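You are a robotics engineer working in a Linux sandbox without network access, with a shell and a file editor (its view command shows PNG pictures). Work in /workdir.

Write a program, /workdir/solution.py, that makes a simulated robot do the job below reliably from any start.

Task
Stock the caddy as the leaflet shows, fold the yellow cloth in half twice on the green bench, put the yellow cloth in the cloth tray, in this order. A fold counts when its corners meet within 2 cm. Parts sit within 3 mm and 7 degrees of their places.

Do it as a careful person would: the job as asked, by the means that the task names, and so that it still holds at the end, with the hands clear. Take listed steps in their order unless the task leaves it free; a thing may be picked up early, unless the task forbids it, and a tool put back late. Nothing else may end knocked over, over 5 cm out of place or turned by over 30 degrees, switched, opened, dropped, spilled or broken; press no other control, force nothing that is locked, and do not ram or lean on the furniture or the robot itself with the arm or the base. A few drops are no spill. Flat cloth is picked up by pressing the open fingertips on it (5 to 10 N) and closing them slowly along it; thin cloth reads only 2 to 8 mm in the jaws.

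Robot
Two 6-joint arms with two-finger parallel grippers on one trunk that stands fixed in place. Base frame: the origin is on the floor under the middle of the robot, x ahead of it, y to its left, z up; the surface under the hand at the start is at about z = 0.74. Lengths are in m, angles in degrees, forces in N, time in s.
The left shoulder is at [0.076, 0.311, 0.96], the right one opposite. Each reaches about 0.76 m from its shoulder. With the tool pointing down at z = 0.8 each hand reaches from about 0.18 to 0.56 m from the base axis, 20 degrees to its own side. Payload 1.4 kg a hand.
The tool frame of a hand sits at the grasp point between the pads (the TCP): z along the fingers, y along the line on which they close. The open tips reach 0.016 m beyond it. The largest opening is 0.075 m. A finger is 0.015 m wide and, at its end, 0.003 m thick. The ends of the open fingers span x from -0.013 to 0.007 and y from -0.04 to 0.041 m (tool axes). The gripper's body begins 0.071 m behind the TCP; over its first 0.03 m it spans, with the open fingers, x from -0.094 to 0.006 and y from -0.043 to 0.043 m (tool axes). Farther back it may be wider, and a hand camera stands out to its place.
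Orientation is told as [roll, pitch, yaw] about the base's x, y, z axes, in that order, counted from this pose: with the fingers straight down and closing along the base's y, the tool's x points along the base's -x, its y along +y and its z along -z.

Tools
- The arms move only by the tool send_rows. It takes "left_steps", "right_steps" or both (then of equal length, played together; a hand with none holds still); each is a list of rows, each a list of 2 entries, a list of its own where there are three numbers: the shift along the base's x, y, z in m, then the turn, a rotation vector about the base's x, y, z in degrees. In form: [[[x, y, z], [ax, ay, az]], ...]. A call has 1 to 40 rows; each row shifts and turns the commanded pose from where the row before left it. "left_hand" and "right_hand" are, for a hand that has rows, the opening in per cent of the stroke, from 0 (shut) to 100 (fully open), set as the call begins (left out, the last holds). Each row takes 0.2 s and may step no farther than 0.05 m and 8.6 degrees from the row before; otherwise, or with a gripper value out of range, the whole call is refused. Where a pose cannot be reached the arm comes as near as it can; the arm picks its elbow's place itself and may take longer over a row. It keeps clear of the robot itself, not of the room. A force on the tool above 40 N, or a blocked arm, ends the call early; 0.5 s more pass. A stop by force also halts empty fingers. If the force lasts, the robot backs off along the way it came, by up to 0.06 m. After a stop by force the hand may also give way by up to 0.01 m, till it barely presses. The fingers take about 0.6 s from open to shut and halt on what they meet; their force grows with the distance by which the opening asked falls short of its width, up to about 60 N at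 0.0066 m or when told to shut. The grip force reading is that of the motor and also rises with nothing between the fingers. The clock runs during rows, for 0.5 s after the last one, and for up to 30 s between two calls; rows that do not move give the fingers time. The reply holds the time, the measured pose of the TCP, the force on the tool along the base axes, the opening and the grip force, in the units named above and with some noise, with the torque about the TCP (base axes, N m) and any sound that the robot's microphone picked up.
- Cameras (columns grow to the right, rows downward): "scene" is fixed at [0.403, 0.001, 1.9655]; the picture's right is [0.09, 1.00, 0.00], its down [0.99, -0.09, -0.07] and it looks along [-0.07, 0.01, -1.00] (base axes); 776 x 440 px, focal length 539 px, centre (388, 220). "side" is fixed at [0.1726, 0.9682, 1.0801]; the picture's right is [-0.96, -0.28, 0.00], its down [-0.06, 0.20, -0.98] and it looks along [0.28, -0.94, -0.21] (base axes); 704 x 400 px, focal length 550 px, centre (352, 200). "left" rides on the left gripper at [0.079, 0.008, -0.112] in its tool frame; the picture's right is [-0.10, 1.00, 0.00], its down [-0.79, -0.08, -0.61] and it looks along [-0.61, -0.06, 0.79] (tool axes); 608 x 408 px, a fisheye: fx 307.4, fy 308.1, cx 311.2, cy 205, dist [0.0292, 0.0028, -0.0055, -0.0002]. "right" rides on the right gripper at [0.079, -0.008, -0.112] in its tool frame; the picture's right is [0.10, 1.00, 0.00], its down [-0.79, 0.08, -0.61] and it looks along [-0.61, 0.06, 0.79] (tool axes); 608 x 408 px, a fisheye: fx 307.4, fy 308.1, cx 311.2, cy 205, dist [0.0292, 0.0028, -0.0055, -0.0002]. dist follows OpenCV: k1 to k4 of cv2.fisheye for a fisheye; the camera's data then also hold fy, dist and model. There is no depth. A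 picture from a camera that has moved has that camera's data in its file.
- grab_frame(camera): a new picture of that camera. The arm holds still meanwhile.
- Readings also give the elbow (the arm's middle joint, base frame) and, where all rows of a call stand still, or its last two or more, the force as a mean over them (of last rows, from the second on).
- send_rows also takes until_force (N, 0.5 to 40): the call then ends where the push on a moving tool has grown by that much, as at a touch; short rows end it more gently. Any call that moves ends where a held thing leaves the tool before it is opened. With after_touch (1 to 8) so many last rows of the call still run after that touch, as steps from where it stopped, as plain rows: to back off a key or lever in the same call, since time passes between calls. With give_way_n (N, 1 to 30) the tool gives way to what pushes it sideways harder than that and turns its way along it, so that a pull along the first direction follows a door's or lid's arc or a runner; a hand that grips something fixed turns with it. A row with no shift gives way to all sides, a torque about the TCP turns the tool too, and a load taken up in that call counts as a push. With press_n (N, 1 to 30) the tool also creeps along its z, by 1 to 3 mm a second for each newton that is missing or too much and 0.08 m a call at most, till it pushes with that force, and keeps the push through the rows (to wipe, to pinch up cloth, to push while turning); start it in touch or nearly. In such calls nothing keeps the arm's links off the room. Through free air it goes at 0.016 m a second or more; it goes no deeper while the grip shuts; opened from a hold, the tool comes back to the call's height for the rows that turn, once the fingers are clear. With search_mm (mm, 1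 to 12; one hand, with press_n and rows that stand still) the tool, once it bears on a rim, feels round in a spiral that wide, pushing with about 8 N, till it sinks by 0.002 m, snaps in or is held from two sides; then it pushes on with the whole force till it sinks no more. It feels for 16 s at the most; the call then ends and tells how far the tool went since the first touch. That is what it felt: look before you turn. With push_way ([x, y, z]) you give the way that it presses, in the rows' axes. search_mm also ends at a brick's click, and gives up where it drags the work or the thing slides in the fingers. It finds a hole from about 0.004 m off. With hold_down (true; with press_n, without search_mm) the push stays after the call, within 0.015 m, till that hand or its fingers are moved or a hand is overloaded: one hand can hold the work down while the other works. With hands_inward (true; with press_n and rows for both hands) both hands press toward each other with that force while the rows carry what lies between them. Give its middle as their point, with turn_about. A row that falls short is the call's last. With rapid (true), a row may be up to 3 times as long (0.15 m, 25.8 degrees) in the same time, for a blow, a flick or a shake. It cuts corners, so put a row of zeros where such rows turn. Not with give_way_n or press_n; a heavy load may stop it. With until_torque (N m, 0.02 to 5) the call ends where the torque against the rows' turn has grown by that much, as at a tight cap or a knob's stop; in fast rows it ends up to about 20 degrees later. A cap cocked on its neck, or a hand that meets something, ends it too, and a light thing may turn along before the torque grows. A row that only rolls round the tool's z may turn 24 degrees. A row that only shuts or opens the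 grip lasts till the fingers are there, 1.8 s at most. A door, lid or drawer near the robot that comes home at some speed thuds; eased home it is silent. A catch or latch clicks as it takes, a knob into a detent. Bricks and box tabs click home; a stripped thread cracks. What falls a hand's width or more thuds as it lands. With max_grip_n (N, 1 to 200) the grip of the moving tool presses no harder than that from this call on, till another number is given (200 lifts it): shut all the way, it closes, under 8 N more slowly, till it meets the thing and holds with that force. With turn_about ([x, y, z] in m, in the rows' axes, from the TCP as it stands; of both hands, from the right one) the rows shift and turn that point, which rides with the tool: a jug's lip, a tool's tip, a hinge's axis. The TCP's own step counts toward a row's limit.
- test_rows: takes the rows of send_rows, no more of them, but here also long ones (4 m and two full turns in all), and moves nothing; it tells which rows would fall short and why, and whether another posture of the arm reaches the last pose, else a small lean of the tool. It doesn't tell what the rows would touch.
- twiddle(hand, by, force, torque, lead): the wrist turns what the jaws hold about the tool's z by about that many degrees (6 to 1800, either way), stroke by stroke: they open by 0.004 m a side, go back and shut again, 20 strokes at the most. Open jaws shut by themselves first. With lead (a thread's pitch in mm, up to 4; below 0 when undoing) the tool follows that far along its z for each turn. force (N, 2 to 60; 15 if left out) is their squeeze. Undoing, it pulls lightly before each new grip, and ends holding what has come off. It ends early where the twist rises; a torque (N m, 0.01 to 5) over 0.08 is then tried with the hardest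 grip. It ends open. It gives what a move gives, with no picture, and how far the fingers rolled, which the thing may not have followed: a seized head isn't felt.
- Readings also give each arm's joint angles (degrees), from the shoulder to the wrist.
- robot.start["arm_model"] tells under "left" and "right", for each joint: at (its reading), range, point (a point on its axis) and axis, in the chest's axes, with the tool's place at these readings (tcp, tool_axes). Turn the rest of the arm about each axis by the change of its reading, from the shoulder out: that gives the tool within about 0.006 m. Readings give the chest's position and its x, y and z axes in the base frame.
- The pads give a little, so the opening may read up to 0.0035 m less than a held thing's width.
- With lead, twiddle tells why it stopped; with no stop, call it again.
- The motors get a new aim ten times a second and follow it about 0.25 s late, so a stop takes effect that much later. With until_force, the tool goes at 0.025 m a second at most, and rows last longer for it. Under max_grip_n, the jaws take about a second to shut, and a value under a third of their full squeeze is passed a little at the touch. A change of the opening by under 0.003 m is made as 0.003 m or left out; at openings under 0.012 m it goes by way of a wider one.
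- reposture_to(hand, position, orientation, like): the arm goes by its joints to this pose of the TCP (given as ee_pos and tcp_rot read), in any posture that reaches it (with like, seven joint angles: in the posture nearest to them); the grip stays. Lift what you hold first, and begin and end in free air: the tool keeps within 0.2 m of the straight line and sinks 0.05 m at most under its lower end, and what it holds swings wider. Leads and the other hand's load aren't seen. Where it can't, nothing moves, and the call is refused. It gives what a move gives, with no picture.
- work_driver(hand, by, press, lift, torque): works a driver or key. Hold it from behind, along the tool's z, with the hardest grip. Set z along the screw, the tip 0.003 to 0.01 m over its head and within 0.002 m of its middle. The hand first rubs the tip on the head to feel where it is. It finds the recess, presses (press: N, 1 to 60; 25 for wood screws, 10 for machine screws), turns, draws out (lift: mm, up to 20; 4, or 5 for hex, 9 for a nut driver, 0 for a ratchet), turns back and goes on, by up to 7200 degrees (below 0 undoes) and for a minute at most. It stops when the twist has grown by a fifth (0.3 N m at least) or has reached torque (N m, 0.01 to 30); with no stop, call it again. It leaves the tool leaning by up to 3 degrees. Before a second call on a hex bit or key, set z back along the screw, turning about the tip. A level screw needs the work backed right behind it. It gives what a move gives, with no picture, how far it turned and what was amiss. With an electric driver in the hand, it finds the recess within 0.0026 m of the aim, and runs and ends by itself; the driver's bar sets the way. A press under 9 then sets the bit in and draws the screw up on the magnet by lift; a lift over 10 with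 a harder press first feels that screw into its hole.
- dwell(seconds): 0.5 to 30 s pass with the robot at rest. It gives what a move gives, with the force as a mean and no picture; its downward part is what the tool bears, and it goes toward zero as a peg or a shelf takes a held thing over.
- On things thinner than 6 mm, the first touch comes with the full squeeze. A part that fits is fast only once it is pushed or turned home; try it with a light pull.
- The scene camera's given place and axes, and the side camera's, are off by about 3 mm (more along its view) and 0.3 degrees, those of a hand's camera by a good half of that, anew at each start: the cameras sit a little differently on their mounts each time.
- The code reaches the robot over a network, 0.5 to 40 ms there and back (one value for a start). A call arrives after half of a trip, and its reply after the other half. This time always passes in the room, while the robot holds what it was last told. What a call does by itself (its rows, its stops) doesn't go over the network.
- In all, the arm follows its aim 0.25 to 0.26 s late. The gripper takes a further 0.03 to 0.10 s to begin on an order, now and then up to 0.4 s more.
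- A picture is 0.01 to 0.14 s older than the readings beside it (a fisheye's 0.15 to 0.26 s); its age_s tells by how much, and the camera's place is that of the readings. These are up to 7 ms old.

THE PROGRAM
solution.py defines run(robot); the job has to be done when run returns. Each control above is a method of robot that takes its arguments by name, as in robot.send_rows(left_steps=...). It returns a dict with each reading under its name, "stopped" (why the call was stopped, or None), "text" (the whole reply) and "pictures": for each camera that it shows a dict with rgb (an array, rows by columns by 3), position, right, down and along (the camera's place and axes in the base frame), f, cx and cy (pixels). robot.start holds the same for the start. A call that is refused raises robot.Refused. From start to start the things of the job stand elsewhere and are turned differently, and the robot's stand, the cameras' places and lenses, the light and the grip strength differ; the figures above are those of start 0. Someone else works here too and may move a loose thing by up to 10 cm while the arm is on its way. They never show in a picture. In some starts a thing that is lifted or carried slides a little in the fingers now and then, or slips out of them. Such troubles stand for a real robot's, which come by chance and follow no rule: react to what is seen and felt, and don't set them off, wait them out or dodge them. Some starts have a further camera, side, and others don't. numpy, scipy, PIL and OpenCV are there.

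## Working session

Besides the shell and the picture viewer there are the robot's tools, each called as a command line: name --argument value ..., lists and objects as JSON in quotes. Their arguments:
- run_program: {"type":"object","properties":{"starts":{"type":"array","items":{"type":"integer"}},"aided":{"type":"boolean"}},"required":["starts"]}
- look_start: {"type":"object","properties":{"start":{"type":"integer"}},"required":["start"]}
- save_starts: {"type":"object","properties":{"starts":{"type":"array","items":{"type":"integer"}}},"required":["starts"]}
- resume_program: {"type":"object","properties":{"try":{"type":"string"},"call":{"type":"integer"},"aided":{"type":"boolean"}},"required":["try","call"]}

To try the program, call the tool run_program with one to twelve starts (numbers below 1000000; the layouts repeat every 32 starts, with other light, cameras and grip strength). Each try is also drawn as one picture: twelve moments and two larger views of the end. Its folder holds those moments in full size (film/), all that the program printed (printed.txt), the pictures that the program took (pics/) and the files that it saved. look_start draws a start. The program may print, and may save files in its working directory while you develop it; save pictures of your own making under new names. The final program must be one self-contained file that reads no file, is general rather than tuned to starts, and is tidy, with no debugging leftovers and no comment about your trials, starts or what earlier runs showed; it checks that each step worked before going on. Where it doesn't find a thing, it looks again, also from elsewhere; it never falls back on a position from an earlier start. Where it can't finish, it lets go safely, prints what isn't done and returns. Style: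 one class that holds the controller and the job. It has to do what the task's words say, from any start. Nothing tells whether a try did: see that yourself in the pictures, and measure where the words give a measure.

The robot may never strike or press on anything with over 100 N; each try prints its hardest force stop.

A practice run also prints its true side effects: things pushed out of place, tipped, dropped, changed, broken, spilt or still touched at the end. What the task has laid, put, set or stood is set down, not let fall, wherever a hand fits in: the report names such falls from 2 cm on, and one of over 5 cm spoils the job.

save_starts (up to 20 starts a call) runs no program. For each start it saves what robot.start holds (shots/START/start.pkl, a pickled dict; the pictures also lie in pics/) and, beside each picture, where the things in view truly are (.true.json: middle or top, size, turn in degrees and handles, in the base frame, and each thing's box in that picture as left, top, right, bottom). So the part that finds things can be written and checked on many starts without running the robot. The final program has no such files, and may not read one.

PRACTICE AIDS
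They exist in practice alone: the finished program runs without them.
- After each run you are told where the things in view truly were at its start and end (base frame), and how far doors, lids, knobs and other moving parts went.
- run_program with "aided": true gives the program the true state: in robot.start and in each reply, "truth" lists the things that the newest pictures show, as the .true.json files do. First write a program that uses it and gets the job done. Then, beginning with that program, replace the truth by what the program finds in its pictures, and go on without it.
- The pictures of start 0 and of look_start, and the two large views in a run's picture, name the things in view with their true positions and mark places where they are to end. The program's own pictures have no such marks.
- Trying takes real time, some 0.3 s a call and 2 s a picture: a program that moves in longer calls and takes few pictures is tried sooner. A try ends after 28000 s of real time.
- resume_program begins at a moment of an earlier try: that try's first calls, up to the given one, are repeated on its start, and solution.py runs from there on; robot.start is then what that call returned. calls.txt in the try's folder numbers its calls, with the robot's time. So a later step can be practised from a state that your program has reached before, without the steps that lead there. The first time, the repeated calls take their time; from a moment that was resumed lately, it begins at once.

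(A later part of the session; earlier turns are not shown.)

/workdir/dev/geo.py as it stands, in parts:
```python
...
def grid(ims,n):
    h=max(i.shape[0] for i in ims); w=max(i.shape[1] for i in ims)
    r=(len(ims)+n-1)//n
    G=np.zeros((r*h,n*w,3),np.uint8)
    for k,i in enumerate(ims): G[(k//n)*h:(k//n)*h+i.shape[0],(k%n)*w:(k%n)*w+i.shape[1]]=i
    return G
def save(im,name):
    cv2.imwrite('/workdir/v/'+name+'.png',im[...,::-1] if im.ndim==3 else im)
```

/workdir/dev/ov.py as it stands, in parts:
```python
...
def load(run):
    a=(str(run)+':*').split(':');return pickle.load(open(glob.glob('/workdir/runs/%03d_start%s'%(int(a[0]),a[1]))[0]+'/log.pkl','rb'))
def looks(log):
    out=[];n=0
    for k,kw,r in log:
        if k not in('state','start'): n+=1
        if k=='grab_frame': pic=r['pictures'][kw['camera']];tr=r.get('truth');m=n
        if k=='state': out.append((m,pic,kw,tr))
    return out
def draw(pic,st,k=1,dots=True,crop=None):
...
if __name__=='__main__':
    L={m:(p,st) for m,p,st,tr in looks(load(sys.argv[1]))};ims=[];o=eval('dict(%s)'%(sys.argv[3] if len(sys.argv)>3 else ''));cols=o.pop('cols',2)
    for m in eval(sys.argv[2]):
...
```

run_program --starts '[1,2,5,8,10,17,19,23,24,27,28,31]' --aided true

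```text
start 1: the program ran to its end; ended at 183 s after 158 calls; force stops 0; side effects: none; picture: runs/013_start1/film.png
truly, at the start (base frame, m): caddy middle [0.55, 0.396, 0.757], turned 105.0 degrees; blue tissue pack middle [0.383, 0.228, 0.775], turned 70.0 degrees; red air blower middle [0.351, 0.383, 0.797], turned -12.0 degrees; dropper bottle middle [0.46, 0.213, 0.787], turned -88.0 degrees; purple inspection torch middle [0.347, 0.325, 0.775], turned -138.0 degrees; swab tube middle [0.38, 0.578, 0.779], turned -74.0 degrees; finger cot jar middle [0.376, 0.459, 0.77], turned -136.0 degrees; yellow cloth middle [0.481, 0.053, 0.742], its own corners [[0.337, 0.204, 0.741], [0.331, -0.092, 0.741], [0.626, -0.083, 0.741], [0.632, 0.184, 0.741]], 95% lying open; green bench top [0.63, 0.05, 0.74], turned 90.0 degrees; cloth tray top [0.546, -0.315, 0.744], turned 95.0 degrees
truly, at the end (base frame, m): caddy middle [0.55, 0.396, 0.757], turned 105.0 degrees; blue tissue pack middle [0.505, 0.446, 0.786], turned 104.0 degrees; red air blower middle [0.537, 0.326, 0.808], turned -57.0 degrees; dropper bottle middle [0.52, 0.388, 0.798], turned -74.0 degrees; purple inspection torch middle [0.599, 0.342, 0.786], turned -143.0 degrees; swab tube middle [0.582, 0.405, 0.79], turned -119.0 degrees; finger cot jar middle [0.566, 0.462, 0.781], turned -162.0 degrees; yellow cloth middle [0.481, 0.053, 0.742], its own corners [[0.337, 0.204, 0.741], [0.331, -0.092, 0.741], [0.626, -0.083, 0.741], [0.632, 0.184, 0.741]], 95% lying open; green bench top [0.63, 0.05, 0.74], turned 90.0 degrees; cloth tray top [0.546, -0.315, 0.744], turned 95.0 degrees
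STOCKED 6

start 2: the program ran to its end; ended at 83 s after 54 calls; force stops 0; side effects: ck tissue is still touched; picture: runs/013_start2/film.png
truly, at the start (base frame, m): caddy middle [0.548, 0.305, 0.757], turned -89.0 degrees; blue tissue pack middle [0.617, 0.46, 0.775], turned 7.0 degrees; red air blower middle [0.368, 0.268, 0.797], turned -15.0 degrees; dropper bottle middle [0.439, 0.423, 0.787], turned 166.0 degrees; purple inspection torch middle [0.349, 0.333, 0.775], turned 126.0 degrees; swab tube middle [0.441, 0.327, 0.779], turned 150.0 degrees; finger cot jar middle [0.318, 0.428, 0.77], turned 28.0 degrees; yellow cloth middle [0.444, 0.034, 0.742], its own corners [[0.302, 0.188, 0.741], [0.291, -0.108, 0.741], [0.587, -0.103, 0.741], [0.597, 0.163, 0.741]], 94% lying open; green bench top [0.63, 0.05, 0.74], turned 90.0 degrees; cloth tray top [0.417, -0.247, 0.744], turned 113.0 degrees; cloth tray middle [0.417, -0.247, 0.751], turned -67.0 degrees
truly, at the end (base frame, m): caddy middle [0.548, 0.305, 0.757], turned -89.0 degrees; blue tissue pack middle [0.322, 0.539, 0.801], turned 90.0 degrees; red air blower middle [0.368, 0.268, 0.797], turned -15.0 degrees; dropper bottle middle [0.439, 0.423, 0.787], turned 166.0 degrees; purple inspection torch middle [0.349, 0.333, 0.775], turned 126.0 degrees; swab tube middle [0.441, 0.327, 0.779], turned 150.0 degrees; finger cot jar middle [0.318, 0.428, 0.77], turned 28.0 degrees; yellow cloth middle [0.444, 0.034, 0.742], its own corners [[0.302, 0.188, 0.741], [0.291, -0.108, 0.741], [0.587, -0.103, 0.741], [0.597, 0.163, 0.741]], 94% lying open; green bench top [0.63, 0.05, 0.74], turned 90.0 degrees; cloth tray top [0.417, -0.247, 0.744], turned 113.0 degrees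; cloth tray middle [0.417, -0.247, 0.751], turned -67.0 degrees
tissue pack: there is no room to set the tissue pack down
tissue pack: the tissue pack has slipped
tissue pack: the tissue pack has slipped
tissue pack: the tissue pack has slipped
tissue pack: the tissue pack has slipped
tissue pack: the tissue pack has slipped
tissue pack: the tissue pack has slipped
EXC RuntimeError('the tissue pack is not in the caddy')

start 5: the program ran to its end; ended at 189 s after 148 calls; force stops 0; side effects: ck cots is still touched; picture: runs/013_start5/film.png
truly, at the start (base frame, m): caddy middle [0.607, 0.167, 0.757], turned 38.0 degrees; blue tissue pack middle [0.38, 0.29, 0.775], turned 171.0 degrees; red air blower middle [0.424, 0.122, 0.797], turned -13.0 degrees; dropper bottle middle [0.349, 0.055, 0.787], turned -2.0 degrees; purple inspection torch middle [0.395, 0.201, 0.775], turned 65.0 degrees; swab tube middle [0.53, 0.014, 0.779], turned -175.0 degrees; finger cot jar middle [0.417, 0.363, 0.77], turned 143.0 degrees; yellow cloth middle [0.563, -0.16, 0.742], its own corners [[0.416, -0.012, 0.741], [0.416, -0.307, 0.741], [0.711, -0.292, 0.741], [0.712, -0.026, 0.741]], 94% lying open; green bench top [0.68, -0.15, 0.74], turned 90.0 degrees; cloth tray top [0.562, -0.51, 0.744], turned 111.0 degrees
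truly, at the end (base frame, m): caddy middle [0.607, 0.167, 0.757], turned 38.0 degrees; blue tissue pack middle [0.635, 0.229, 0.786], turned -142.0 degrees; red air blower middle [0.537, 0.151, 0.808], turned -14.0 degrees; dropper bottle middle [0.589, 0.19, 0.798], turned 27.0 degrees; purple inspection torch middle [0.395, 0.201, 0.775], turned 65.0 degrees; swab tube middle [0.53, 0.014, 0.779], turned -175.0 degrees; finger cot jar middle [0.674, 0.178, 0.781], turned 92.0 degrees; yellow cloth middle [0.563, -0.16, 0.742], its own corners [[0.416, -0.012, 0.741], [0.416, -0.307, 0.741], [0.711, -0.292, 0.741], [0.712, -0.026, 0.741]], 94% lying open; green bench top [0.68, -0.15, 0.74], turned 90.0 degrees; cloth tray top [0.562, -0.51, 0.744], turned 111.0 degrees; caddy leaflet middle [0.923, 0.007, 0.873], turned -94.0 degrees; cloth tray middle [0.562, -0.51, 0.751], turned -69.0 degrees
finger cot jar: the finger cot jar has slipped
finger cot jar: the finger cot jar has slipped
solution.py:561: RuntimeWarning: invalid value encountered in sqrt
  quality=weights.mean() * np.sqrt(max(colours, 0)), surprise=np.sqrt(twist @ information @ twist))
finger cot jar: the finger cot jar has slipped
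EXC RuntimeError('the finger cot jar is not in the caddy')

start 8: the program ran to its end; ended at 286 s after 363 calls; force stops 0; side effects: ck tissue is still touched; picture: runs/013_start8/film.png
truly, at the start (base frame, m): caddy middle [0.455, 0.276, 0.757], turned 70.0 degrees; blue tissue pack middle [0.415, 0.441, 0.775], turned -5.0 degrees; red air blower middle [0.292, 0.154, 0.797], turned -24.0 degrees; dropper bottle middle [0.242, 0.404, 0.787], turned -74.0 degrees; purple inspection torch middle [0.251, 0.333, 0.775], turned 140.0 degrees; swab tube middle [0.225, 0.268, 0.779], turned -17.0 degrees; finger cot jar middle [0.218, 0.076, 0.77], turned -155.0 degrees; yellow cloth middle [0.395, -0.133, 0.742], its own corners [[0.248, 0.016, 0.741], [0.247, -0.28, 0.741], [0.542, -0.266, 0.741], [0.544, 0.001, 0.741]], 95% lying open; green bench top [0.58, -0.1, 0.74], turned 90.0 degrees; cloth tray top [0.405, -0.456, 0.744], turned 105.0 degrees; cloth tray middle [0.405, -0.456, 0.751], turned -75.0 degrees
truly, at the end (base frame, m): caddy middle [0.456, 0.276, 0.757], turned 70.0 degrees; blue tissue pack middle [0.444, 0.341, 0.819], turned -112.0 degrees; red air blower middle [0.292, 0.154, 0.797], turned -24.0 degrees; dropper bottle middle [0.242, 0.404, 0.787], turned -74.0 degrees; purple inspection torch middle [0.251, 0.333, 0.775], turned 140.0 degrees; swab tube middle [0.225, 0.268, 0.779], turned -17.0 degrees; finger cot jar middle [0.218, 0.076, 0.77], turned -155.0 degrees; yellow cloth middle [0.395, -0.133, 0.742], its own corners [[0.248, 0.016, 0.741], [0.247, -0.28, 0.741], [0.542, -0.266, 0.741], [0.544, 0.001, 0.741]], 95% lying open; green bench top [0.58, -0.1, 0.74], turned 90.0 degrees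; cloth tray top [0.405, -0.456, 0.744], turned 105.0 degrees; cloth tray middle [0.405, -0.456, 0.751], turned -75.0 degrees; caddy leaflet middle [0.79, 0.124, 0.873], turned -97.0 degrees
tissue pack: the tissue pack does not enter its socket
tissue pack: the tissue pack does not enter its socket
tissue pack: the tissue pack does not enter its socket
tissue pack: the tissue pack does not enter its socket
tissue pack: the tissue pack does not enter its socket
tissue pack: the tissue pack does not enter its socket
tissue pack: the tissue pack does not enter its socket
EXC RuntimeError('the tissue pack is not in the caddy')

start 10: the program ran to its end; ended at 214 s after 182 calls; force stops 0; side effects: ck cots is still touched; picture: runs/013_start10/film.png
truly, at the start (base frame, m): caddy middle [0.67, 0.238, 0.757], turned 75.0 degrees; blue tissue pack middle [0.498, 0.405, 0.775], turned -140.0 degrees; red air blower middle [0.507, 0.227, 0.797], turned 137.0 degrees; dropper bottle middle [0.409, 0.38, 0.787], turned 135.0 degrees; purple inspection torch middle [0.526, 0.155, 0.775], turned -29.0 degrees; swab tube middle [0.462, 0.164, 0.779], turned -123.0 degrees; finger cot jar middle [0.405, 0.234, 0.77], turned 8.0 degrees; yellow cloth middle [0.601, -0.083, 0.742], its own corners [[0.459, 0.07, 0.741], [0.449, -0.226, 0.741], [0.744, -0.221, 0.741], [0.754, 0.046, 0.741]], 94% lying open; green bench top [0.73, -0.05, 0.74], turned 90.0 degrees; cloth tray top [0.573, -0.418, 0.744], turned 97.0 degrees
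truly, at the end (base frame, m): caddy middle [0.67, 0.238, 0.757], turned 75.0 degrees; blue tissue pack middle [0.657, 0.303, 0.786], turned -106.0 degrees; red air blower middle [0.624, 0.184, 0.808], turned 152.0 degrees; dropper bottle middle [0.64, 0.246, 0.798], turned 110.0 degrees; purple inspection torch middle [0.526, 0.155, 0.775], turned -29.0 degrees; swab tube middle [0.462, 0.164, 0.779], turned -123.0 degrees; finger cot jar middle [0.719, 0.288, 0.781], turned 13.0 degrees; yellow cloth middle [0.601, -0.083, 0.742], its own corners [[0.459, 0.07, 0.741], [0.449, -0.226, 0.741], [0.744, -0.221, 0.741], [0.754, 0.046, 0.741]], 94% lying open; green bench top [0.73, -0.05, 0.74], turned 90.0 degrees; cloth tray top [0.573, -0.418, 0.744], turned 97.0 degrees; caddy leaflet middle [0.927, 0.131, 0.873], turned -107.0 degrees; cloth tray middle [0.573, -0.418, 0.751], turned -83.0 degrees
finger cot jar: the finger cot jar has slipped
finger cot jar: the finger cot jar has slipped
finger cot jar: the finger cot jar has slipped
EXC RuntimeError('the finger cot jar is not in the caddy')

start 17: the program ran to its end; ended at 63 s after 50 calls; force stops 0; side effects: ck tissue is still touched; picture: runs/013_start17/film.png
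truly, at the start (base frame, m): caddy middle [0.53, 0.139, 0.757], turned -10.0 degrees; blue tissue pack middle [0.29, 0.123, 0.775], turned -154.0 degrees; red air blower middle [0.327, 0.199, 0.797], turned -38.0 degrees; dropper bottle middle [0.348, 0.101, 0.787], turned -104.0 degrees; purple inspection torch middle [0.36, 0.414, 0.775], turned -158.0 degrees; swab tube middle [0.427, 0.301, 0.779], turned 116.0 degrees; finger cot jar middle [0.415, 0.452, 0.77], turned -90.0 degrees; yellow cloth middle [0.446, -0.147, 0.744], its own corners [[0.294, -0.004, 0.741], [0.312, -0.3, 0.743], [0.597, -0.263, 0.766], [0.59, -0.007, 0.741]], 91% lying open; green bench top [0.63, -0.1, 0.74], turned 90.0 degrees; cloth tray top [0.473, -0.38, 0.744], turned 95.0 degrees
truly, at the end (base frame, m): caddy middle [0.53, 0.139, 0.757], turned -10.0 degrees; blue tissue pack middle [0.512, 0.368, 0.804], turned -31.0 degrees; red air blower middle [0.327, 0.199, 0.797], turned -38.0 degrees; dropper bottle middle [0.348, 0.101, 0.787], turned -104.0 degrees; purple inspection torch middle [0.36, 0.414, 0.775], turned -158.0 degrees; swab tube middle [0.427, 0.301, 0.779], turned 116.0 degrees; finger cot jar middle [0.415, 0.452, 0.77], turned -90.0 degrees; yellow cloth middle [0.446, -0.147, 0.744], its own corners [[0.294, -0.004, 0.741], [0.312, -0.3, 0.743], [0.597, -0.263, 0.766], [0.59, -0.007, 0.741]], 91% lying open; green bench top [0.63, -0.1, 0.74], turned 90.0 degrees; cloth tray top [0.473, -0.38, 0.744], turned 95.0 degrees; cloth tray middle [0.473, -0.38, 0.751], turned -85.0 degrees; caddy leaflet middle [0.829, 0.072, 0.873], turned -97.0 degrees
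tissue pack: the tissue pack has slipped
tissue pack: the tissue pack has slipped
tissue pack: the tissue pack has slipped
tissue pack: the tissue pack has slipped
tissue pack: the tissue pack has slipped
tissue pack: the tissue pack has slipped
tissue pack: the tissue pack has slipped
tissue pack: the tissue pack has slipped
EXC RuntimeError('the tissue pack is not in the caddy')

start 19: the program ran to its end; ended at 225 s after 175 calls; force stops 0; side effects: none; picture: runs/013_start19/film.png
truly, at the start (base frame, m): caddy middle [0.698, 0.357, 0.757], turned -88.0 degrees; blue tissue pack middle [0.523, 0.41, 0.775], turned -113.0 degrees; red air blower middle [0.421, 0.367, 0.797], turned 42.0 degrees; dropper bottle middle [0.451, 0.275, 0.787], turned -1.0 degrees; purple inspection torch middle [0.411, 0.49, 0.775], turned 164.0 degrees; swab tube middle [0.499, 0.317, 0.779], turned 59.0 degrees; finger cot jar middle [0.585, 0.281, 0.77], turned 53.0 degrees; yellow cloth middle [0.593, 0.027, 0.742], its own corners [[0.424, 0.15, 0.741], [0.471, -0.142, 0.741], [0.76, -0.081, 0.741], [0.718, 0.183, 0.741]], 95% lying open; green bench top [0.73, 0.05, 0.74], turned 90.0 degrees; cloth tray top [0.532, -0.316, 0.744], turned 75.0 degrees
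truly, at the end (base frame, m): caddy middle [0.698, 0.357, 0.757], turned -88.0 degrees; blue tissue pack middle [0.73, 0.298, 0.786], turned -88.0 degrees; red air blower middle [0.725, 0.424, 0.808], turned 30.0 degrees; dropper bottle middle [0.729, 0.357, 0.798], turned -10.0 degrees; purple inspection torch middle [0.662, 0.42, 0.786], turned 146.0 degrees; swab tube middle [0.665, 0.355, 0.79], turned 65.0 degrees; finger cot jar middle [0.668, 0.296, 0.781], turned 66.0 degrees; yellow cloth middle [0.593, 0.027, 0.742], its own corners [[0.424, 0.15, 0.741], [0.471, -0.142, 0.741], [0.76, -0.081, 0.741], [0.718, 0.183, 0.741]], 95% lying open; green bench top [0.73, 0.05, 0.74], turned 90.0 degrees; cloth tray top [0.532, -0.316, 0.744], turned 75.0 degrees; cloth tray middle [0.532, -0.316, 0.751], turned -105.0 degrees
air blower: stopped in row 3 (left hand): the held thing left the tool; the commanded pose is now the measured one
dropper bottle: stopped in row 5 (left hand): the held thing left the tool; the commanded pose is now the measured one
STOCKED 6

start 23: the program ran to its end; ended at 235 s after 200 calls; force stops 0; side effects: none; picture: runs/013_start23/film.png
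truly, at the start (base frame, m): caddy middle [0.671, 0.19, 0.757], turned -86.0 degrees; blue tissue pack middle [0.518, 0.15, 0.775], turned 10.0 degrees; red air blower middle [0.521, 0.416, 0.797], turned 102.0 degrees; dropper bottle middle [0.336, 0.108, 0.787], turned -30.0 degrees; purple inspection torch middle [0.405, 0.282, 0.775], turned 15.0 degrees; swab tube middle [0.508, 0.294, 0.779], turned 15.0 degrees; finger cot jar middle [0.453, 0.155, 0.77], turned 44.0 degrees; yellow cloth middle [0.475, -0.105, 0.742], its own corners [[0.313, 0.027, 0.741], [0.344, -0.268, 0.741], [0.636, -0.221, 0.741], [0.608, 0.045, 0.741]], 95% lying open; green bench top [0.68, -0.1, 0.74], turned 90.0 degrees; cloth tray top [0.476, -0.46, 0.744], turned 77.0 degrees; cloth tray middle [0.476, -0.46, 0.751], turned -103.0 degrees
truly, at the end (base frame, m): caddy middle [0.671, 0.19, 0.757], turned -86.0 degrees; blue tissue pack middle [0.705, 0.133, 0.786], turned -87.0 degrees; red air blower middle [0.696, 0.256, 0.808], turned 88.0 degrees; dropper bottle middle [0.701, 0.192, 0.798], turned -11.0 degrees; purple inspection torch middle [0.633, 0.252, 0.786], turned 8.0 degrees; swab tube middle [0.638, 0.188, 0.79], turned 8.0 degrees; finger cot jar middle [0.642, 0.128, 0.781], turned 48.0 degrees; yellow cloth middle [0.475, -0.105, 0.742], its own corners [[0.313, 0.027, 0.741], [0.344, -0.268, 0.741], [0.636, -0.221, 0.741], [0.608, 0.045, 0.741]], 95% lying open; green bench top [0.68, -0.1, 0.74], turned 90.0 degrees; cloth tray top [0.476, -0.46, 0.744], turned 77.0 degrees; cloth tray middle [0.476, -0.46, 0.751], turned -103.0 degrees
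STOCKED 5

start 24: the program ran to its end; ended at 192 s after 160 calls; force stops 0; side effects: none; picture: runs/013_start24/film.png
truly, at the start (base frame, m): caddy middle [0.549, 0.287, 0.757], turned 99.0 degrees; blue tissue pack middle [0.542, 0.456, 0.775], turned -173.0 degrees; red air blower middle [0.4, 0.199, 0.797], turned 177.0 degrees; dropper bottle middle [0.666, 0.372, 0.787], turned -35.0 degrees; purple inspection torch middle [0.425, 0.272, 0.775], turned 49.0 degrees; swab tube middle [0.454, 0.502, 0.779], turned -55.0 degrees; finger cot jar middle [0.311, 0.156, 0.77], turned 12.0 degrees; yellow cloth middle [0.56, -0.017, 0.742], its own corners [[0.42, 0.138, 0.741], [0.405, -0.157, 0.741], [0.701, -0.157, 0.741], [0.715, 0.11, 0.741]], 95% lying open; green bench top [0.68, 0.0, 0.74], turned 90.0 degrees; cloth tray top [0.46, -0.293, 0.744], turned 104.0 degrees; cloth tray middle [0.46, -0.293, 0.751], turned -76.0 degrees
truly, at the end (base frame, m): caddy middle [0.549, 0.287, 0.757], turned 99.0 degrees; blue tissue pack middle [0.509, 0.34, 0.786], turned 100.0 degrees; red air blower middle [0.53, 0.219, 0.808], turned -174.0 degrees; dropper bottle middle [0.52, 0.283, 0.798], turned -66.0 degrees; purple inspection torch middle [0.592, 0.228, 0.786], turned 39.0 degrees; swab tube middle [0.583, 0.292, 0.79], turned -96.0 degrees; finger cot jar middle [0.572, 0.352, 0.781], turned 81.0 degrees; yellow cloth middle [0.56, -0.017, 0.742], its own corners [[0.42, 0.138, 0.741], [0.405, -0.157, 0.741], [0.701, -0.157, 0.741], [0.715, 0.11, 0.741]], 95% lying open; green bench top [0.68, 0.0, 0.74], turned 90.0 degrees; cloth tray top [0.46, -0.293, 0.744], turned 104.0 degrees; cloth tray middle [0.46,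 -0.293, 0.751], turned -76.0 degrees
STOCKED 6

start 27: the program ran to its end; ended at 202 s after 174 calls; force stops 0; side effects: none; picture: runs/013_start27/film.png
truly, at the start (base frame, m): caddy middle [0.515, 0.069, 0.757], turned 174.0 degrees; blue tissue pack middle [0.299, 0.177, 0.775], turned 112.0 degrees; red air blower middle [0.275, 0.237, 0.797], turned -85.0 degrees; dropper bottle middle [0.322, 0.362, 0.787], turned 124.0 degrees; purple inspection torch middle [0.392, 0.198, 0.775], turned -83.0 degrees; swab tube middle [0.342, 0.073, 0.779], turned 166.0 degrees; finger cot jar middle [0.28, 0.097, 0.77], turned 79.0 degrees; yellow cloth middle [0.41, -0.15, 0.742], its own corners [[0.263, -0.001, 0.741], [0.262, -0.297, 0.741], [0.557, -0.282, 0.741], [0.559, -0.016, 0.741]], 96% lying open; green bench top [0.58, -0.15, 0.74], turned 90.0 degrees; cloth tray top [0.423, -0.488, 0.744], turned 123.0 degrees; cloth tray middle [0.423, -0.488, 0.751], turned -57.0 degrees
truly, at the end (base frame, m): caddy middle [0.515, 0.069, 0.757], turned 174.0 degrees; blue tissue pack middle [0.452, 0.046, 0.786], turned 174.0 degrees; red air blower middle [0.576, 0.032, 0.808], turned -61.0 degrees; dropper bottle middle [0.512, 0.039, 0.798], turned 101.0 degrees; purple inspection torch middle [0.583, 0.097, 0.786], turned -89.0 degrees; swab tube middle [0.519, 0.103, 0.79], turned 170.0 degrees; finger cot jar middle [0.457, 0.109, 0.781], turned 33.0 degrees; yellow cloth middle [0.41, -0.15, 0.742], its own corners [[0.263, -0.001, 0.741], [0.262, -0.297, 0.741], [0.557, -0.282, 0.741], [0.559, -0.016, 0.741]], 96% lying open; green bench top [0.58, -0.15, 0.74], turned 90.0 degrees; cloth tray top [0.423, -0.488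, 0.744], turned 123.0 degrees; cloth tray middle [0.423, -0.488, 0.751], turned -57.0 degrees
dropper bottle: stopped in row 4 (left hand): the held thing left the tool; the commanded pose is now the measured one
dropper bottle: the dropper bottle has slipped
dropper bottle: the dropper bottle has slipped
dropper bottle: the dropper bottle has slipped
solution.py:561: RuntimeWarning: invalid value encountered in sqrt
  quality=weights.mean() * np.sqrt(max(colours, 0)), surprise=np.sqrt(twist @ information @ twist))
STOCKED 6

start 28: the program ran to its end; ended at 221 s after 204 calls; force stops 0; side effects: none; picture: runs/013_start28/film.png
truly, at the start (base frame, m): caddy middle [0.523, 0.144, 0.757], turned 16.0 degrees; blue tissue pack middle [0.512, 0.36, 0.775], turned -39.0 degrees; red air blower middle [0.355, 0.409, 0.797], turned 72.0 degrees; dropper bottle middle [0.285, -0.05, 0.787], turned 93.0 degrees; purple inspection torch middle [0.435, 0.454, 0.775], turned 105.0 degrees; swab tube middle [0.363, 0.259, 0.779], turned -129.0 degrees; finger cot jar middle [0.291, 0.241, 0.77], turned -142.0 degrees; yellow cloth middle [0.46, -0.1, 0.742], its own corners [[0.313, 0.049, 0.741], [0.312, -0.247, 0.741], [0.607, -0.233, 0.741], [0.609, 0.034, 0.741]], 96% lying open; green bench top [0.63, -0.1, 0.74], turned 90.0 degrees; cloth tray top [0.47, -0.455, 0.744], turned 54.0 degrees
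truly, at the end (base frame, m): caddy middle [0.523, 0.144, 0.757], turned 16.0 degrees; blue tissue pack middle [0.573, 0.19, 0.786], turned 16.0 degrees; red air blower middle [0.452, 0.156, 0.808], turned 48.0 degrees; dropper bottle middle [0.514, 0.174, 0.798], turned 149.0 degrees; purple inspection torch middle [0.469, 0.094, 0.786], turned 51.0 degrees; swab tube middle [0.533, 0.112, 0.79], turned -112.0 degrees; finger cot jar middle [0.591, 0.128, 0.781], turned -136.0 degrees; yellow cloth middle [0.46, -0.1, 0.742], its own corners [[0.313, 0.049, 0.741], [0.312, -0.247, 0.741], [0.607, -0.233, 0.741], [0.609, 0.034, 0.741]], 96% lying open; green bench top [0.63, -0.1, 0.74], turned 90.0 degrees; cloth tray top [0.47, -0.455, 0.744], turned 54.0 degrees; cloth tray middle [0.47, -0.455, 0.751], turned -126.0 degrees
STOCKED 6

start 31: the program ran to its end; ended at 341 s after 395 calls; force stops 0; side effects: ck tissue is still touched; picture: runs/013_start31/film.png
truly, at the start (base frame, m): caddy middle [0.521, 0.476, 0.757], turned 111.0 degrees; blue tissue pack middle [0.294, 0.239, 0.775], turned 3.0 degrees; red air blower middle [0.241, 0.328, 0.797], turned 160.0 degrees; dropper bottle middle [0.38, 0.423, 0.787], turned 126.0 degrees; purple inspection torch middle [0.445, 0.293, 0.775], turned -56.0 degrees; swab tube middle [0.469, 0.209, 0.779], turned -134.0 degrees; finger cot jar middle [0.247, 0.451, 0.77], turned -68.0 degrees; yellow cloth middle [0.388, 0.057, 0.742], its own corners [[0.224, 0.185, 0.741], [0.261, -0.108, 0.741], [0.551, -0.055, 0.741], [0.513, 0.207, 0.741]], 94% lying open; green bench top [0.58, 0.05, 0.74], turned 90.0 degrees; cloth tray top [0.358, -0.251, 0.744], turned 117.0 degrees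; cloth tray middle [0.358, -0.251, 0.751], turned -63.0 degrees
truly, at the end (base frame, m): caddy middle [0.521, 0.476, 0.757], turned 111.0 degrees; blue tissue pack middle [0.47, 0.517, 0.818], turned 108.0 degrees; red air blower middle [0.516, 0.404, 0.808], turned 112.0 degrees; dropper bottle middle [0.38, 0.423, 0.787], turned 126.0 degrees; purple inspection torch middle [0.445, 0.293, 0.775], turned -56.0 degrees; swab tube middle [0.469, 0.209, 0.779], turned -134.0 degrees; finger cot jar middle [0.247, 0.451, 0.77], turned -68.0 degrees; yellow cloth middle [0.388, 0.057, 0.742], its own corners [[0.224, 0.185, 0.741], [0.261, -0.108, 0.741], [0.551, -0.055, 0.741], [0.513, 0.207, 0.741]], 94% lying open; green bench top [0.58, 0.05, 0.74], turned 90.0 degrees; cloth tray top [0.358, -0.251, 0.744], turned 117.0 degrees; cloth tray middle [0.358, -0.251, 0.751], turned -63.0 degrees
tissue pack: the tissue pack does not enter its socket
tissue pack: the tissue pack does not enter its socket
tissue pack: the tissue pack does not enter its socket
tissue pack: the tissue pack does not enter its socket
tissue pack: the tissue pack does not enter its socket
tissue pack: the tissue pack does not enter its socket
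tissue pack: the tissue pack does not enter its socket
EXC RuntimeError('the tissue pack is not in the caddy')
```

```bash
cd /workdir/runs; for s in 2 17; do echo "== $s"; grep -n "" 013_start$s/log.txt | sed -n '13,32p' | cut -c1-190; done; echo == 8; sed -n '13,36p' 013_start8/log.txt | cut -c1-190
```

```text
== 2
13:[8 18] look left 3.0s dro 0.82/0.81/0.9; air 0.96/0.95/1.4; fin 0.76/0.73/1.0; swa 0.77/0.77/1.6; ins 0.81/0.80/1.5
14:[8 18] find tissue pack () {} True [597.3 475.2 740. ] []
15:[8 18] << search_for ('tissue pack',) None gap 75.0
16:[10 23] look left 2.4s cad 0.66/0.66/2.1; tis 0.54/0.45/3.2; dro 0.80/0.67/1.0; swa 0.81/0.81/0.7
17:[12 26] look left 2.1s cad 0.67/0.66/1.5; tis 0.49/0.43/1.6
18:[12 26] == route tissue pack tilt 28 None 0.1s
19:[15 30] look left 1.9s cad 0.68/0.68/1.9; tis! 0.28/0.23/1.8
20:[15 30] find tissue pack (0.14, False) {} False  []
21:[17 37] look scene 1.6s cad 0.85/0.85/0.7; tra 0.84/0.82/1.2; dro 0.90/0.76/0.6; air 0.96/0.95/0.5; fin 0.82/0.76/0.2; swa 0.84/0.54/0.6; ins 0.87/0.71/0.7
22:[17 37] find tissue pack () {} False  []
23:[17 37] find tissue pack () {'lying': True} False  []
24:[19 44] look left 2.0s cad 0.68/0.68/1.3
25:[19 44] find tissue pack () {} True [620.4 465.1 739.9] ['tis 0.95/0.95/1.3']
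26:[19 44] << search_for ('tissue pack',) None gap 36.0
27:[19 44] << pick ('tissue pack',) False gap 36.0
28:[19 44] == route tissue pack tilt 28 [320. 550. 740.] 1.2s
29:[22 52] look left 1.9s cad 0.69/0.59/1.6; tis 0.94/0.93/2.1
30:[24 53] look left 1.8s cad 0.67/0.66/1.4; tis 0.94/0.92/1.1
31:[26 55] look left 1.6s cad 0.65/0.63/2.1; tis 0.83/0.80/2.9
32:[28 57] look left 2.4s cad 0.65/0.63/1.4; tis 0.92/0.88/1.3
== 17
13:[11 23] look left 2.3s cad 0.70/0.68/3.1; tis 0.95/0.95/1.3; dro 0.88/0.86/0.8; air 0.91/0.91/2.0
14:[13 25] look left 2.3s cad 0.71/0.68/2.1; tis 0.92/0.92/1.2; dro 0.83/0.83/0.6; air 0.90/0.90/1.4
15:[15 27] look left 2.4s cad 0.63/0.58/2.3; tis 0.89/0.84/1.5; dro 0.83/0.82/1.1; air 0.88/0.87/2.3
16:[17 29] look left 1.6s cad 0.63/0.59/1.5; tis 0.91/0.87/0.8; dro 0.83/0.81/0.4; air 0.85/0.83/1.3
17:[19 31] look left 1.5s cad 0.70/0.67/1.5; tis 0.92/0.88/0.7; dro 0.82/0.79/0.6; air 0.92/0.92/0.7
18:[19 31] << pick ('tissue pack',) True gap 19.1
19:[21 37] look left 2.5s 
20:[22 37] look left 2.0s 
21:[22 37] << set_down ('tissue pack',) FAILED the tissue pack has slipped
22:PRINT tissue pack: the tissue pack has slipped
23:[23 39] << regain ('tissue pack',) None gap 19.1
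24:[25 41] look left 1.8s 
25:[26 41] look left 1.8s 
26:[26 41] << set_down ('tissue pack',) FAILED the tissue pack has slipped
27:[26 41] << insert ('tissue pack',) FAILED the tissue pack has slipped
28:PRINT tissue pack: the tissue pack has slipped
29:[27 43] << regain ('tissue pack',) None gap 19.1
30:[29 44] look left 2.0s 
31:[30 44] look left 1.7s 
32:[30 44] << set_down ('tissue pack',) FAILED the tissue pack has slipped
== 8
[11 24] look left 3.3s tis 0.92/0.92/2.5; dro 0.81/0.75/2.6
[13 25] look left 1.7s tis 0.91/0.91/2.2; dro 0.71/0.65/1.0
[15 27] look left 1.8s cad 0.73/0.51/1.0; tis 0.90/0.85/1.2; dro 0.71/0.62/1.6
[17 29] look left 2.3s cad 0.71/0.49/0.6; tis 0.94/0.89/1.4; dro 0.70/0.60/0.9
[19 31] look left 2.0s tis 0.92/0.88/0.7; dro 0.73/0.67/0.8
[19 31] << pick ('tissue pack',) True gap 19.1
[21 36] look left 2.0s cad 0.70/0.68/0.7; tis 0.91/0.84/2.3; air 0.98/0.97/0.8
[23 38] look left 2.0s cad 0.67/0.65/0.4; tis 0.92/0.84/1.7; air 0.99/0.82/0.5
[23 38]      at tissue pack [-0.8  1.4 26.8] tip 0.2 F [ 1.4 -0.8  0.9]
[25 39] look left 1.7s cad 0.67/0.65/0.5; tis 0.94/0.87/1.8; air 0.99/0.73/0.2
[25 39]      at tissue pack [-0.4  1.7 24. ] tip 0.6 F [ 1.6 -0.3  7.8]
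[27 41] look left 1.7s cad 0.68/0.66/0.5; tis 0.91/0.85/0.8; air 0.98/0.97/0.1
[27 41]      at tissue pack [-0.3  3.6 34.6] tip 0.5 F [-0.8 -0.2 -1.6]
[29 42] look left 2.0s cad 0.66/0.64/0.7; tis 0.92/0.84/0.4; air 0.98/0.78/0.4
[29 42]      at tissue pack [-0.1  1.7 26.2] tip 0.2 F [-0.8  1.3  1.6]
[31 44] look left 1.5s cad 0.67/0.65/0.5; tis 0.94/0.86/0.7; air 0.98/0.73/0.1
[31 44]      at tissue pack [-0.4  2.2 24.4] tip 0.3 F [-1.4  0.5  7.2]
[33 45] look left 1.5s cad 0.68/0.66/0.4; tis 0.92/0.84/0.4; air 0.98/0.97/0.2
[33 45]      at tissue pack [-2.6  2.6 34.7] tip 0.6 F [ 0.7  0.3 -1.9]
[35 47] look left 1.7s cad 0.68/0.66/0.8; tis 0.92/0.83/0.2; air 0.98/0.69/0.3
[35 47]      at tissue pack [ 0.1 -0.9 26.6] tip 0.2 F [-0.7 -0.4 -0.2]
[37 48] look left 2.1s cad 0.67/0.65/0.6; tis 0.92/0.84/0.2; air 0.98/0.69/0.1
[37 48]      at tissue pack [ 0.  -0.5 24.5] tip 0.2 F [-1.6 -1.   6.3]
[39 50] look left 1.6s cad 0.67/0.65/0.5; tis 0.91/0.85/0.3; air 0.98/0.98/0.2
```

```bash
cd /workdir/runs; echo == 19; grep -B7 -A9 "left the tool" 013_start19/log.txt | cut -c1-200 | head -52; echo == 27;  grep -B6 -A16 "left the tool" 013_start27/log.txt | cut -c1-200 | head -40
```

```text
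== 19
[11 24] look left 1.5s tis 0.80/0.73/1.6; dro 0.79/0.76/2.3; air 0.91/0.85/1.9; fin 0.79/0.78/1.7; swa 0.82/0.78/1.8; ins 0.80/0.80/1.6
[13 26] look left 2.4s tis 0.85/0.84/1.6; dro 0.76/0.72/1.6; air 0.92/0.81/1.3; fin 0.81/0.81/1.0; swa 0.78/0.75/0.9; ins 0.82/0.82/1.4
[15 28] look left 1.5s cad! 0.47/0.08/0.8; tis 0.85/0.72/1.2; dro 0.74/0.70/1.0; air 0.90/0.71/2.3; fin 0.87/0.87/0.8; swa 0.83/0.83/1.2; ins 0.78/0.76/2.5
[17 31] look left 2.2s cad! 0.43/0.22/1.8; tis 0.85/0.85/0.5; dro 0.75/0.71/1.4; air 0.61/0.51/2.2; fin 0.86/0.86/0.8; swa 0.78/0.78/0.7; ins 0.78/0.77/2.2
[19 33] look left 1.5s tis 0.82/0.82/0.4; dro 0.75/0.70/1.3; air 0.63/0.49/0.8; fin 0.79/0.76/0.7; swa 0.80/0.78/0.8; ins 0.77/0.76/0.8
[19 33] << pick ('air blower',) True gap 34.7
[21 38] look left 2.4s cad 0.68/0.65/1.6; air 0.63/0.59/0.7
    TEXT send_rows stopped in row 3 (left hand): the held thing left the tool; the commanded pose is now the measured one ['stopped in row 3 (left hand): the held thing left the tool; the commanded po
[23 42] << insert ('air blower',) FAILED stopped in row 3 (left hand): the held thing left the tool; the commanded pose is now the measured one
PRINT air blower: stopped in row 3 (left hand): the held thing left the tool; the commanded pose is now the measured one
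[27 48] look left 1.5s cad 0.70/0.67/1.6; air 0.86/0.84/1.2; fin 0.82/0.80/0.5
[27 48] << regain ('air blower',) None gap 21.6
[27 48] == route tissue pack tilt 16 [380.  90. 740.] 1.1s
[30 52] look left 1.6s cad 0.64/0.61/1.5; tis 0.93/0.93/2.3; dro 0.85/0.77/2.0; fin 0.80/0.80/1.0; swa 0.85/0.83/1.9
[32 54] look left 1.5s cad 0.69/0.66/1.5; tis 0.93/0.84/2.0; dro 0.82/0.74/1.2; fin 0.76/0.76/1.0; swa 0.86/0.82/0.9
[34 56] look left 1.9s cad 0.71/0.69/1.4; tis 0.91/0.83/1.6; dro 0.77/0.69/0.8; fin 0.74/0.51/0.3; swa 0.85/0.80/1.3
[36 59] look left 1.6s cad 0.66/0.50/1.4; tis 0.89/0.83/1.0; dro 0.78/0.70/0.5; fin 0.79/0.78/1.1; swa 0.85/0.79/1.0
[38 60] look left 1.5s cad 0.71/0.65/0.9; tis 0.90/0.83/1.0; dro 0.81/0.73/0.9; fin 0.83/0.83/1.1; swa 0.87/0.84/0.5
[38 60] << pick ('tissue pack',) True gap 19.0
--
[69 96] << insert ('tissue pack',) None gap 28.1
[69 96] == route dropper bottle tilt 48 None 0.2s
[72 102] look left 1.8s cad 0.70/0.63/2.3; dro 0.76/0.71/1.0; fin 0.74/0.74/2.0; swa 0.82/0.78/1.8
[74 103] look left 1.4s cad 0.73/0.61/1.7; dro 0.73/0.65/1.5; fin 0.73/0.72/0.9; swa 0.74/0.73/1.3
[74 103] find dropper bottle (0.015, False) {'better_than': np.float64(0.7536102613778904)} False  []
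[76 105] look left 1.5s cad 0.58/0.54/2.0; dro 0.69/0.60/1.3; fin 0.67/0.49/1.4; swa! 0.75/0.24/1.5
[78 108] look left 1.7s cad 0.62/0.57/0.4; dro 0.69/0.63/1.1; fin 0.52/0.52/0.2; swa 0.86/0.86/1.4
    TEXT send_rows stopped in row 5 (left hand): the held thing left the tool; the commanded pose is now the measured one ['stopped in row 5 (left hand): the held thing left the tool; the commanded po
[80 110] << pick ('dropper bottle',) FAILED stopped in row 5 (left hand): the held thing left the tool; the commanded pose is now the measured one
PRINT dropper bottle: stopped in row 5 (left hand): the held thing left the tool; the commanded pose is now the measured one
[81 112] << regain ('dropper bottle',) None gap 18.9
[83 117] look left 1.9s cad 0.67/0.52/0.8; tis 0.87/0.86/2.1; dro! 0.38/0.16/1.0; dro! 0.56/0.22/2.8; dro 0.56/0.35/3.7; air 0.89/0.84/0.8
[85 119] look left 1.5s cad 0.72/0.53/2.0; tis 0.87/0.85/3.0; dro 0.53/0.35/2.0; air 0.90/0.84/1.1
[85 119]      at dropper bottle [-0.2  0.2 20.1] tip 5.2 F [ 7.2 -0.2 -3.4]
[87 120] look left 1.6s cad 0.65/0.59/2.3; tis 0.92/0.90/1.7; dro! 0.53/0.32/2.7; dro 0.65/0.42/2.5; air 0.90/0.86/0.9
[87 120]      at dropper bottle [-0.6  4.3  5.5] tip 2.8 F [ 5.6  0.2 -1.8]
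[89 122] look left 1.7s cad 0.67/0.62/1.4; tis 0.93/0.91/1.5; dro 0.63/0.41/1.9; air 0.90/0.85/0.7
[89 122]      at dropper bottle [-0.7  5.7  5.1] tip 4.8 F [-4.4 -0.6  1.2]
[91 123] look left 1.5s cad 0.65/0.59/0.6; tis 0.92/0.91/1.2; dro 0.68/0.49/2.1; air 0.90/0.86/0.6
== 27
[41 56] find dropper bottle (0.015, False) {'better_than': np.float64(0.7569418143575166)} False  []
[43 57] look left 1.4s tis 0.95/0.95/0.6; dro 0.70/0.64/1.8; ins 0.85/0.85/1.1
[43 57] find dropper bottle (0.015, False) {'better_than': np.float64(0.7365786317828803)} False  []
[45 59] look left 1.5s tis 0.96/0.91/0.5; dro 0.60/0.54/0.8; ins 0.81/0.80/0.9
[47 60] look left 1.6s tis 0.98/0.98/0.6; dro 0.62/0.56/1.4; ins 0.82/0.82/1.0
[49 62] look left 1.9s tis 0.97/0.97/0.4; dro 0.61/0.53/0.7; ins 0.83/0.82/1.0
    TEXT send_rows stopped in row 4 (left hand): the held thing left the tool; the commanded pose is now the measured one ['stopped in row 4 (left hand): the held thing left the tool; the commanded po
[51 65] << pick ('dropper bottle',) FAILED stopped in row 4 (left hand): the held thing left the tool; the commanded pose is now the measured one
PRINT dropper bottle: stopped in row 4 (left hand): the held thing left the tool; the commanded pose is now the measured one
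[52 67] << regain ('dropper bottle',) None gap 19.0
[54 71] look left 2.0s cad 0.72/0.70/1.1; dro! 0.44/0.15/3.8; dro! 0.50/0.17/1.2; dro! 0.52/0.29/2.6; air 0.88/0.86/0.5
[56 72] look left 1.5s cad 0.74/0.72/1.0; dro! 0.42/0.15/3.3; dro! 0.58/0.21/1.6; dro! 0.55/0.31/3.3
[57 72] look left 1.7s cad 0.75/0.73/0.4; dro! 0.41/0.15/2.9; dro! 0.56/0.20/1.9; dro! 0.53/0.30/3.3
[57 72] << insert ('dropper bottle',) FAILED the dropper bottle has slipped
PRINT dropper bottle: the dropper bottle has slipped
[58 74] << regain ('dropper bottle',) None gap 19.0
[60 75] look left 1.7s cad 0.72/0.69/1.1; dro! 0.40/0.15/2.8; dro! 0.53/0.18/1.3; dro! 0.51/0.30/3.1; air 0.87/0.85/0.7
[62 77] look left 1.9s cad 0.75/0.73/0.9; dro! 0.43/0.16/3.4; dro! 0.52/0.21/2.3; dro! 0.56/0.31/3.1
[63 77] look left 1.6s cad 0.75/0.73/0.3; dro! 0.41/0.15/2.6; dro! 0.60/0.21/1.8; dro! 0.58/0.33/3.1
[63 77] << insert ('dropper bottle',) FAILED the dropper bottle has slipped
PRINT dropper bottle: the dropper bottle has slipped
[64 79] << regain ('dropper bottle',) None gap 19.0
[66 80] look left 1.6s cad 0.73/0.70/0.6; dro! 0.42/0.15/3.3; dro! 0.55/0.18/1.7; dro! 0.52/0.30/3.0; air 0.84/0.80/0.4
[68 82] look left 1.6s cad 0.74/0.72/0.6; dro! 0.42/0.15/2.5; dro! 0.55/0.22/2.5; dro! 0.54/0.31/3.1
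[69 82] look left 1.7s cad 0.74/0.72/0.3; dro! 0.40/0.14/2.9; dro! 0.53/0.21/2.4; dro 0.59/0.33/3.2
```

```bash
cd /workdir/runs; grep -B9 -m1 "FAILED" 013_start5/log.txt | cut -c1-200;  grep -B9 -m1 "FAILED" 013_start10/log.txt | cut -c1-200; tail -3 013_start23/log.txt | cut -c1-220; sed -n '33,42p' 013_start2/log.txt | cut -c1-200; grep "at tissue" 013_start31/log.txt | head -24| cut -c1-100
```

```text
[87 110] look left 1.7s cad 0.75/0.67/2.1; tis 0.81/0.79/1.0; dro 0.80/0.63/1.5; air 0.93/0.93/0.4; fin 0.71/0.69/0.6; swa! 0.59/0.20/6.3; ins 0.88/0.86/1.1
[87 110] << pick ('finger cot jar',) True gap 37.7
[89 117] look left 2.2s cad 0.53/0.48/3.6; tis 0.85/0.85/2.3; dro 0.62/0.58/3.1; air 0.92/0.92/2.1; fin 0.53/0.45/5.8
[91 118] look left 1.5s cad 0.70/0.63/1.0; tis 0.79/0.79/3.7; dro 0.57/0.47/2.8; fin 0.57/0.55/2.5
[91 118]      at finger cot jar [ 2.6  2.3 23.1] tip 1.9 F [ 9.5 -1.4 -0.6]
[93 120] look left 1.6s cad 0.68/0.68/0.8; tis 0.81/0.81/2.8; dro 0.59/0.45/1.6; fin 0.71/0.71/1.0
[93 120]      at finger cot jar [-0.1 -3.3 12.9] tip 0.8 F [ 7.  -1.  -0.5]
[95 121] look left 1.7s cad 0.67/0.64/1.3; tis 0.76/0.76/1.4; dro 0.59/0.42/1.6
[96 121] look left 1.8s cad 0.67/0.67/0.7; tis 0.73/0.73/0.9; dro 0.58/0.41/0.7
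[96 121] << insert ('finger cot jar',) FAILED the finger cot jar has slipped
[141 166] << search_for ('caddy',) None gap 38.5
[141 166] << insert ('finger cot jar',) None gap 38.5
[143 170] look left 1.5s cad 0.76/0.61/1.7; tis 0.83/0.83/1.6; dro 0.69/0.64/1.5; fin 0.63/0.63/0.6
[145 172] look left 1.6s cad 0.75/0.66/1.4; tis 0.81/0.81/1.8; dro 0.64/0.57/2.5; fin 0.66/0.65/1.5
[145 172]      at finger cot jar [ 0.4  2.4 26.3] tip 0.3 F [-0.8  1.   0.5]
[147 174] look left 1.5s cad 0.73/0.69/1.3; tis 0.78/0.77/1.7; dro 0.66/0.59/1.1; fin 0.72/0.68/1.6
[147 174]      at finger cot jar [-1.1  0.5 16. ] tip 0.8 F [-5.6 -0.1  1.3]
[149 175] look left 1.9s cad 0.67/0.64/1.9; tis 0.76/0.76/1.4; dro 0.59/0.46/1.3
[150 175] look left 1.7s cad 0.68/0.63/0.7; tis 0.75/0.75/1.4; dro 0.64/0.48/1.3
[150 175] << insert ('finger cot jar',) FAILED the finger cot jar has slipped
[198 229] << insert ('inspection torch',) None gap 29.4
[200 235] look scene 1.0s cad 0.81/0.70/1.6; tra 0.79/0.78/0.7; tis 0.75/0.68/0.7; dro 0.86/0.78/1.0; air 0.92/0.92/0.3; fin 0.85/0.76/1.1; swa 0.95/0.93/0.8
PRINT STOCKED 5
[30 59] look left 1.7s cad 0.64/0.64/1.1; tis 0.89/0.87/0.7
[30 59] << pick ('tissue pack',) True gap 50.4
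[30 59] << set_down ('tissue pack',) FAILED there is no room to set the tissue pack down
PRINT tissue pack: there is no room to set the tissue pack down
[31 61] << regain ('tissue pack',) None gap 50.4
[33 66] look left 2.6s 
[34 66] look left 1.8s 
[34 66] << set_down ('tissue pack',) FAILED the tissue pack has slipped
[34 66] << insert ('tissue pack',) FAILED the tissue pack has slipped
PRINT tissue pack: the tissue pack has slipped
[51 67]      at tissue pack [ 0.2  0.6 28. ] tip 0.1 F [-0.6  1.   0.9]
[53 68]      at tissue pack [-0.1  1.2 23.1] tip 0.5 F [1.4 1.2 6.3]
[55 70]      at tissue pack [-0.   1.7 32.7] tip 0.1 F [-0.1  1.6 -2.2]
[57 71]      at tissue pack [-0.1  0.5 27. ] tip 0.4 F [0.7 0.9 1.3]
[59 73]      at tissue pack [-0.4  0.3 24. ] tip 0.6 F [0.  0.1 6.8]
[61 75]      at tissue pack [-0.3  2.1 35.2] tip 0.3 F [ 2.   0.8 -1.6]
[63 76]      at tissue pack [ 0.   1.3 26.8] tip 0.3 F [-0.9 -1.7  0.2]
[65 78]      at tissue pack [-0.1  1.7 23.8] tip 0.5 F [3.  1.1 7. ]
[67 80]      at tissue pack [-0.2  2.6 32.4] tip 0.1 F [ 0.4  0.4 -1.1]
[69 81]      at tissue pack [ 0.5 -2.7 30.1] tip 0.8 F [-3.  -2.  -0.7]
[71 83]      at tissue pack [ 0.3 -3.5 24.2] tip 1.1 F [3.6 2.7 8. ]
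[73 84]      at tissue pack [-0.2  2.3 33.6] tip 0.3 F [ 0.7  1.4 -0.8]
[75 86]      at tissue pack [ 0.   0.9 26.8] tip 0.3 F [3.1 1.9 1.4]
[77 88]      at tissue pack [-0.1  0.4 24. ] tip 0.2 F [4.6 2.7 7.3]
[79 89]      at tissue pack [-0.1  1.7 33.4] tip 0.5 F [ 0.7  0.8 -1.9]
[81 91]      at tissue pack [ 0.2 -1.5 30. ] tip 0.3 F [ 5.7  3.3 -0.5]
[83 93]      at tissue pack [-0. -0. 24.] tip 0.3 F [1.1 1.1 6.4]
[85 94]      at tissue pack [-0.1  3.4 32.2] tip 0.8 F [ 3.5  1.7 -1.3]
[87 96]      at tissue pack [ 0.1  2.2 24.3] tip 0.6 F [4.1 2.2 0.2]
[89 98]      at tissue pack [-0.1  1.8 23.8] tip 0.3 F [4.  2.8 7.8]
[91 99]      at tissue pack [ 0.1  1.7 34.4] tip 0.2 F [ 3.5  1.7 -0.4]
[93 101]      at tissue pack [-0.  -0.3 27.4] tip 0.6 F [-1.   0.3  2.7]
[95 102]      at tissue pack [-0.1 -0.6 24.4] tip 0.6 F [3.7 2.7 7.8]
[97 104]      at tissue pack [-0.1  1.6 34.2] tip 0.4 F [ 1.4  0.7 -1.2]
```

```bash
cd /workdir/dev; cat > ovm.py <<'E'
from ov import *
import ov
o=eval('dict(%s)'%(sys.argv[2] if len(sys.argv)>2 else ''));cols=o.pop('cols',3);ims=[]
for run,ms in eval(sys.argv[1]):
    L={m:(p,st) for m,p,st,tr in looks(load(run))}
    for m in ms:
        if m<0: m=sorted(L)[m]
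        im=np.ascontiguousarray(draw(*L[m],**o));cv2.putText(im,'%s %d'%(run,m),(3,14),0,.5,(255,255,255),1);ims.append(im)
g=geo.grid(ims,cols)
if g.shape[1]>1300: g=cv2.resize(g,None,fx=1300/g.shape[1],fy=1300/g.shape[1],interpolation=cv2.INTER_AREA)
geo.save(g,'a')
E
python ovm.py "[('13:8',[35,37]),('13:5',[-1]),('13:10',[-1]),('13:27',[49,56])]" "k=2,crop=(200,30,416,320)"
```

```text
(no output)
```

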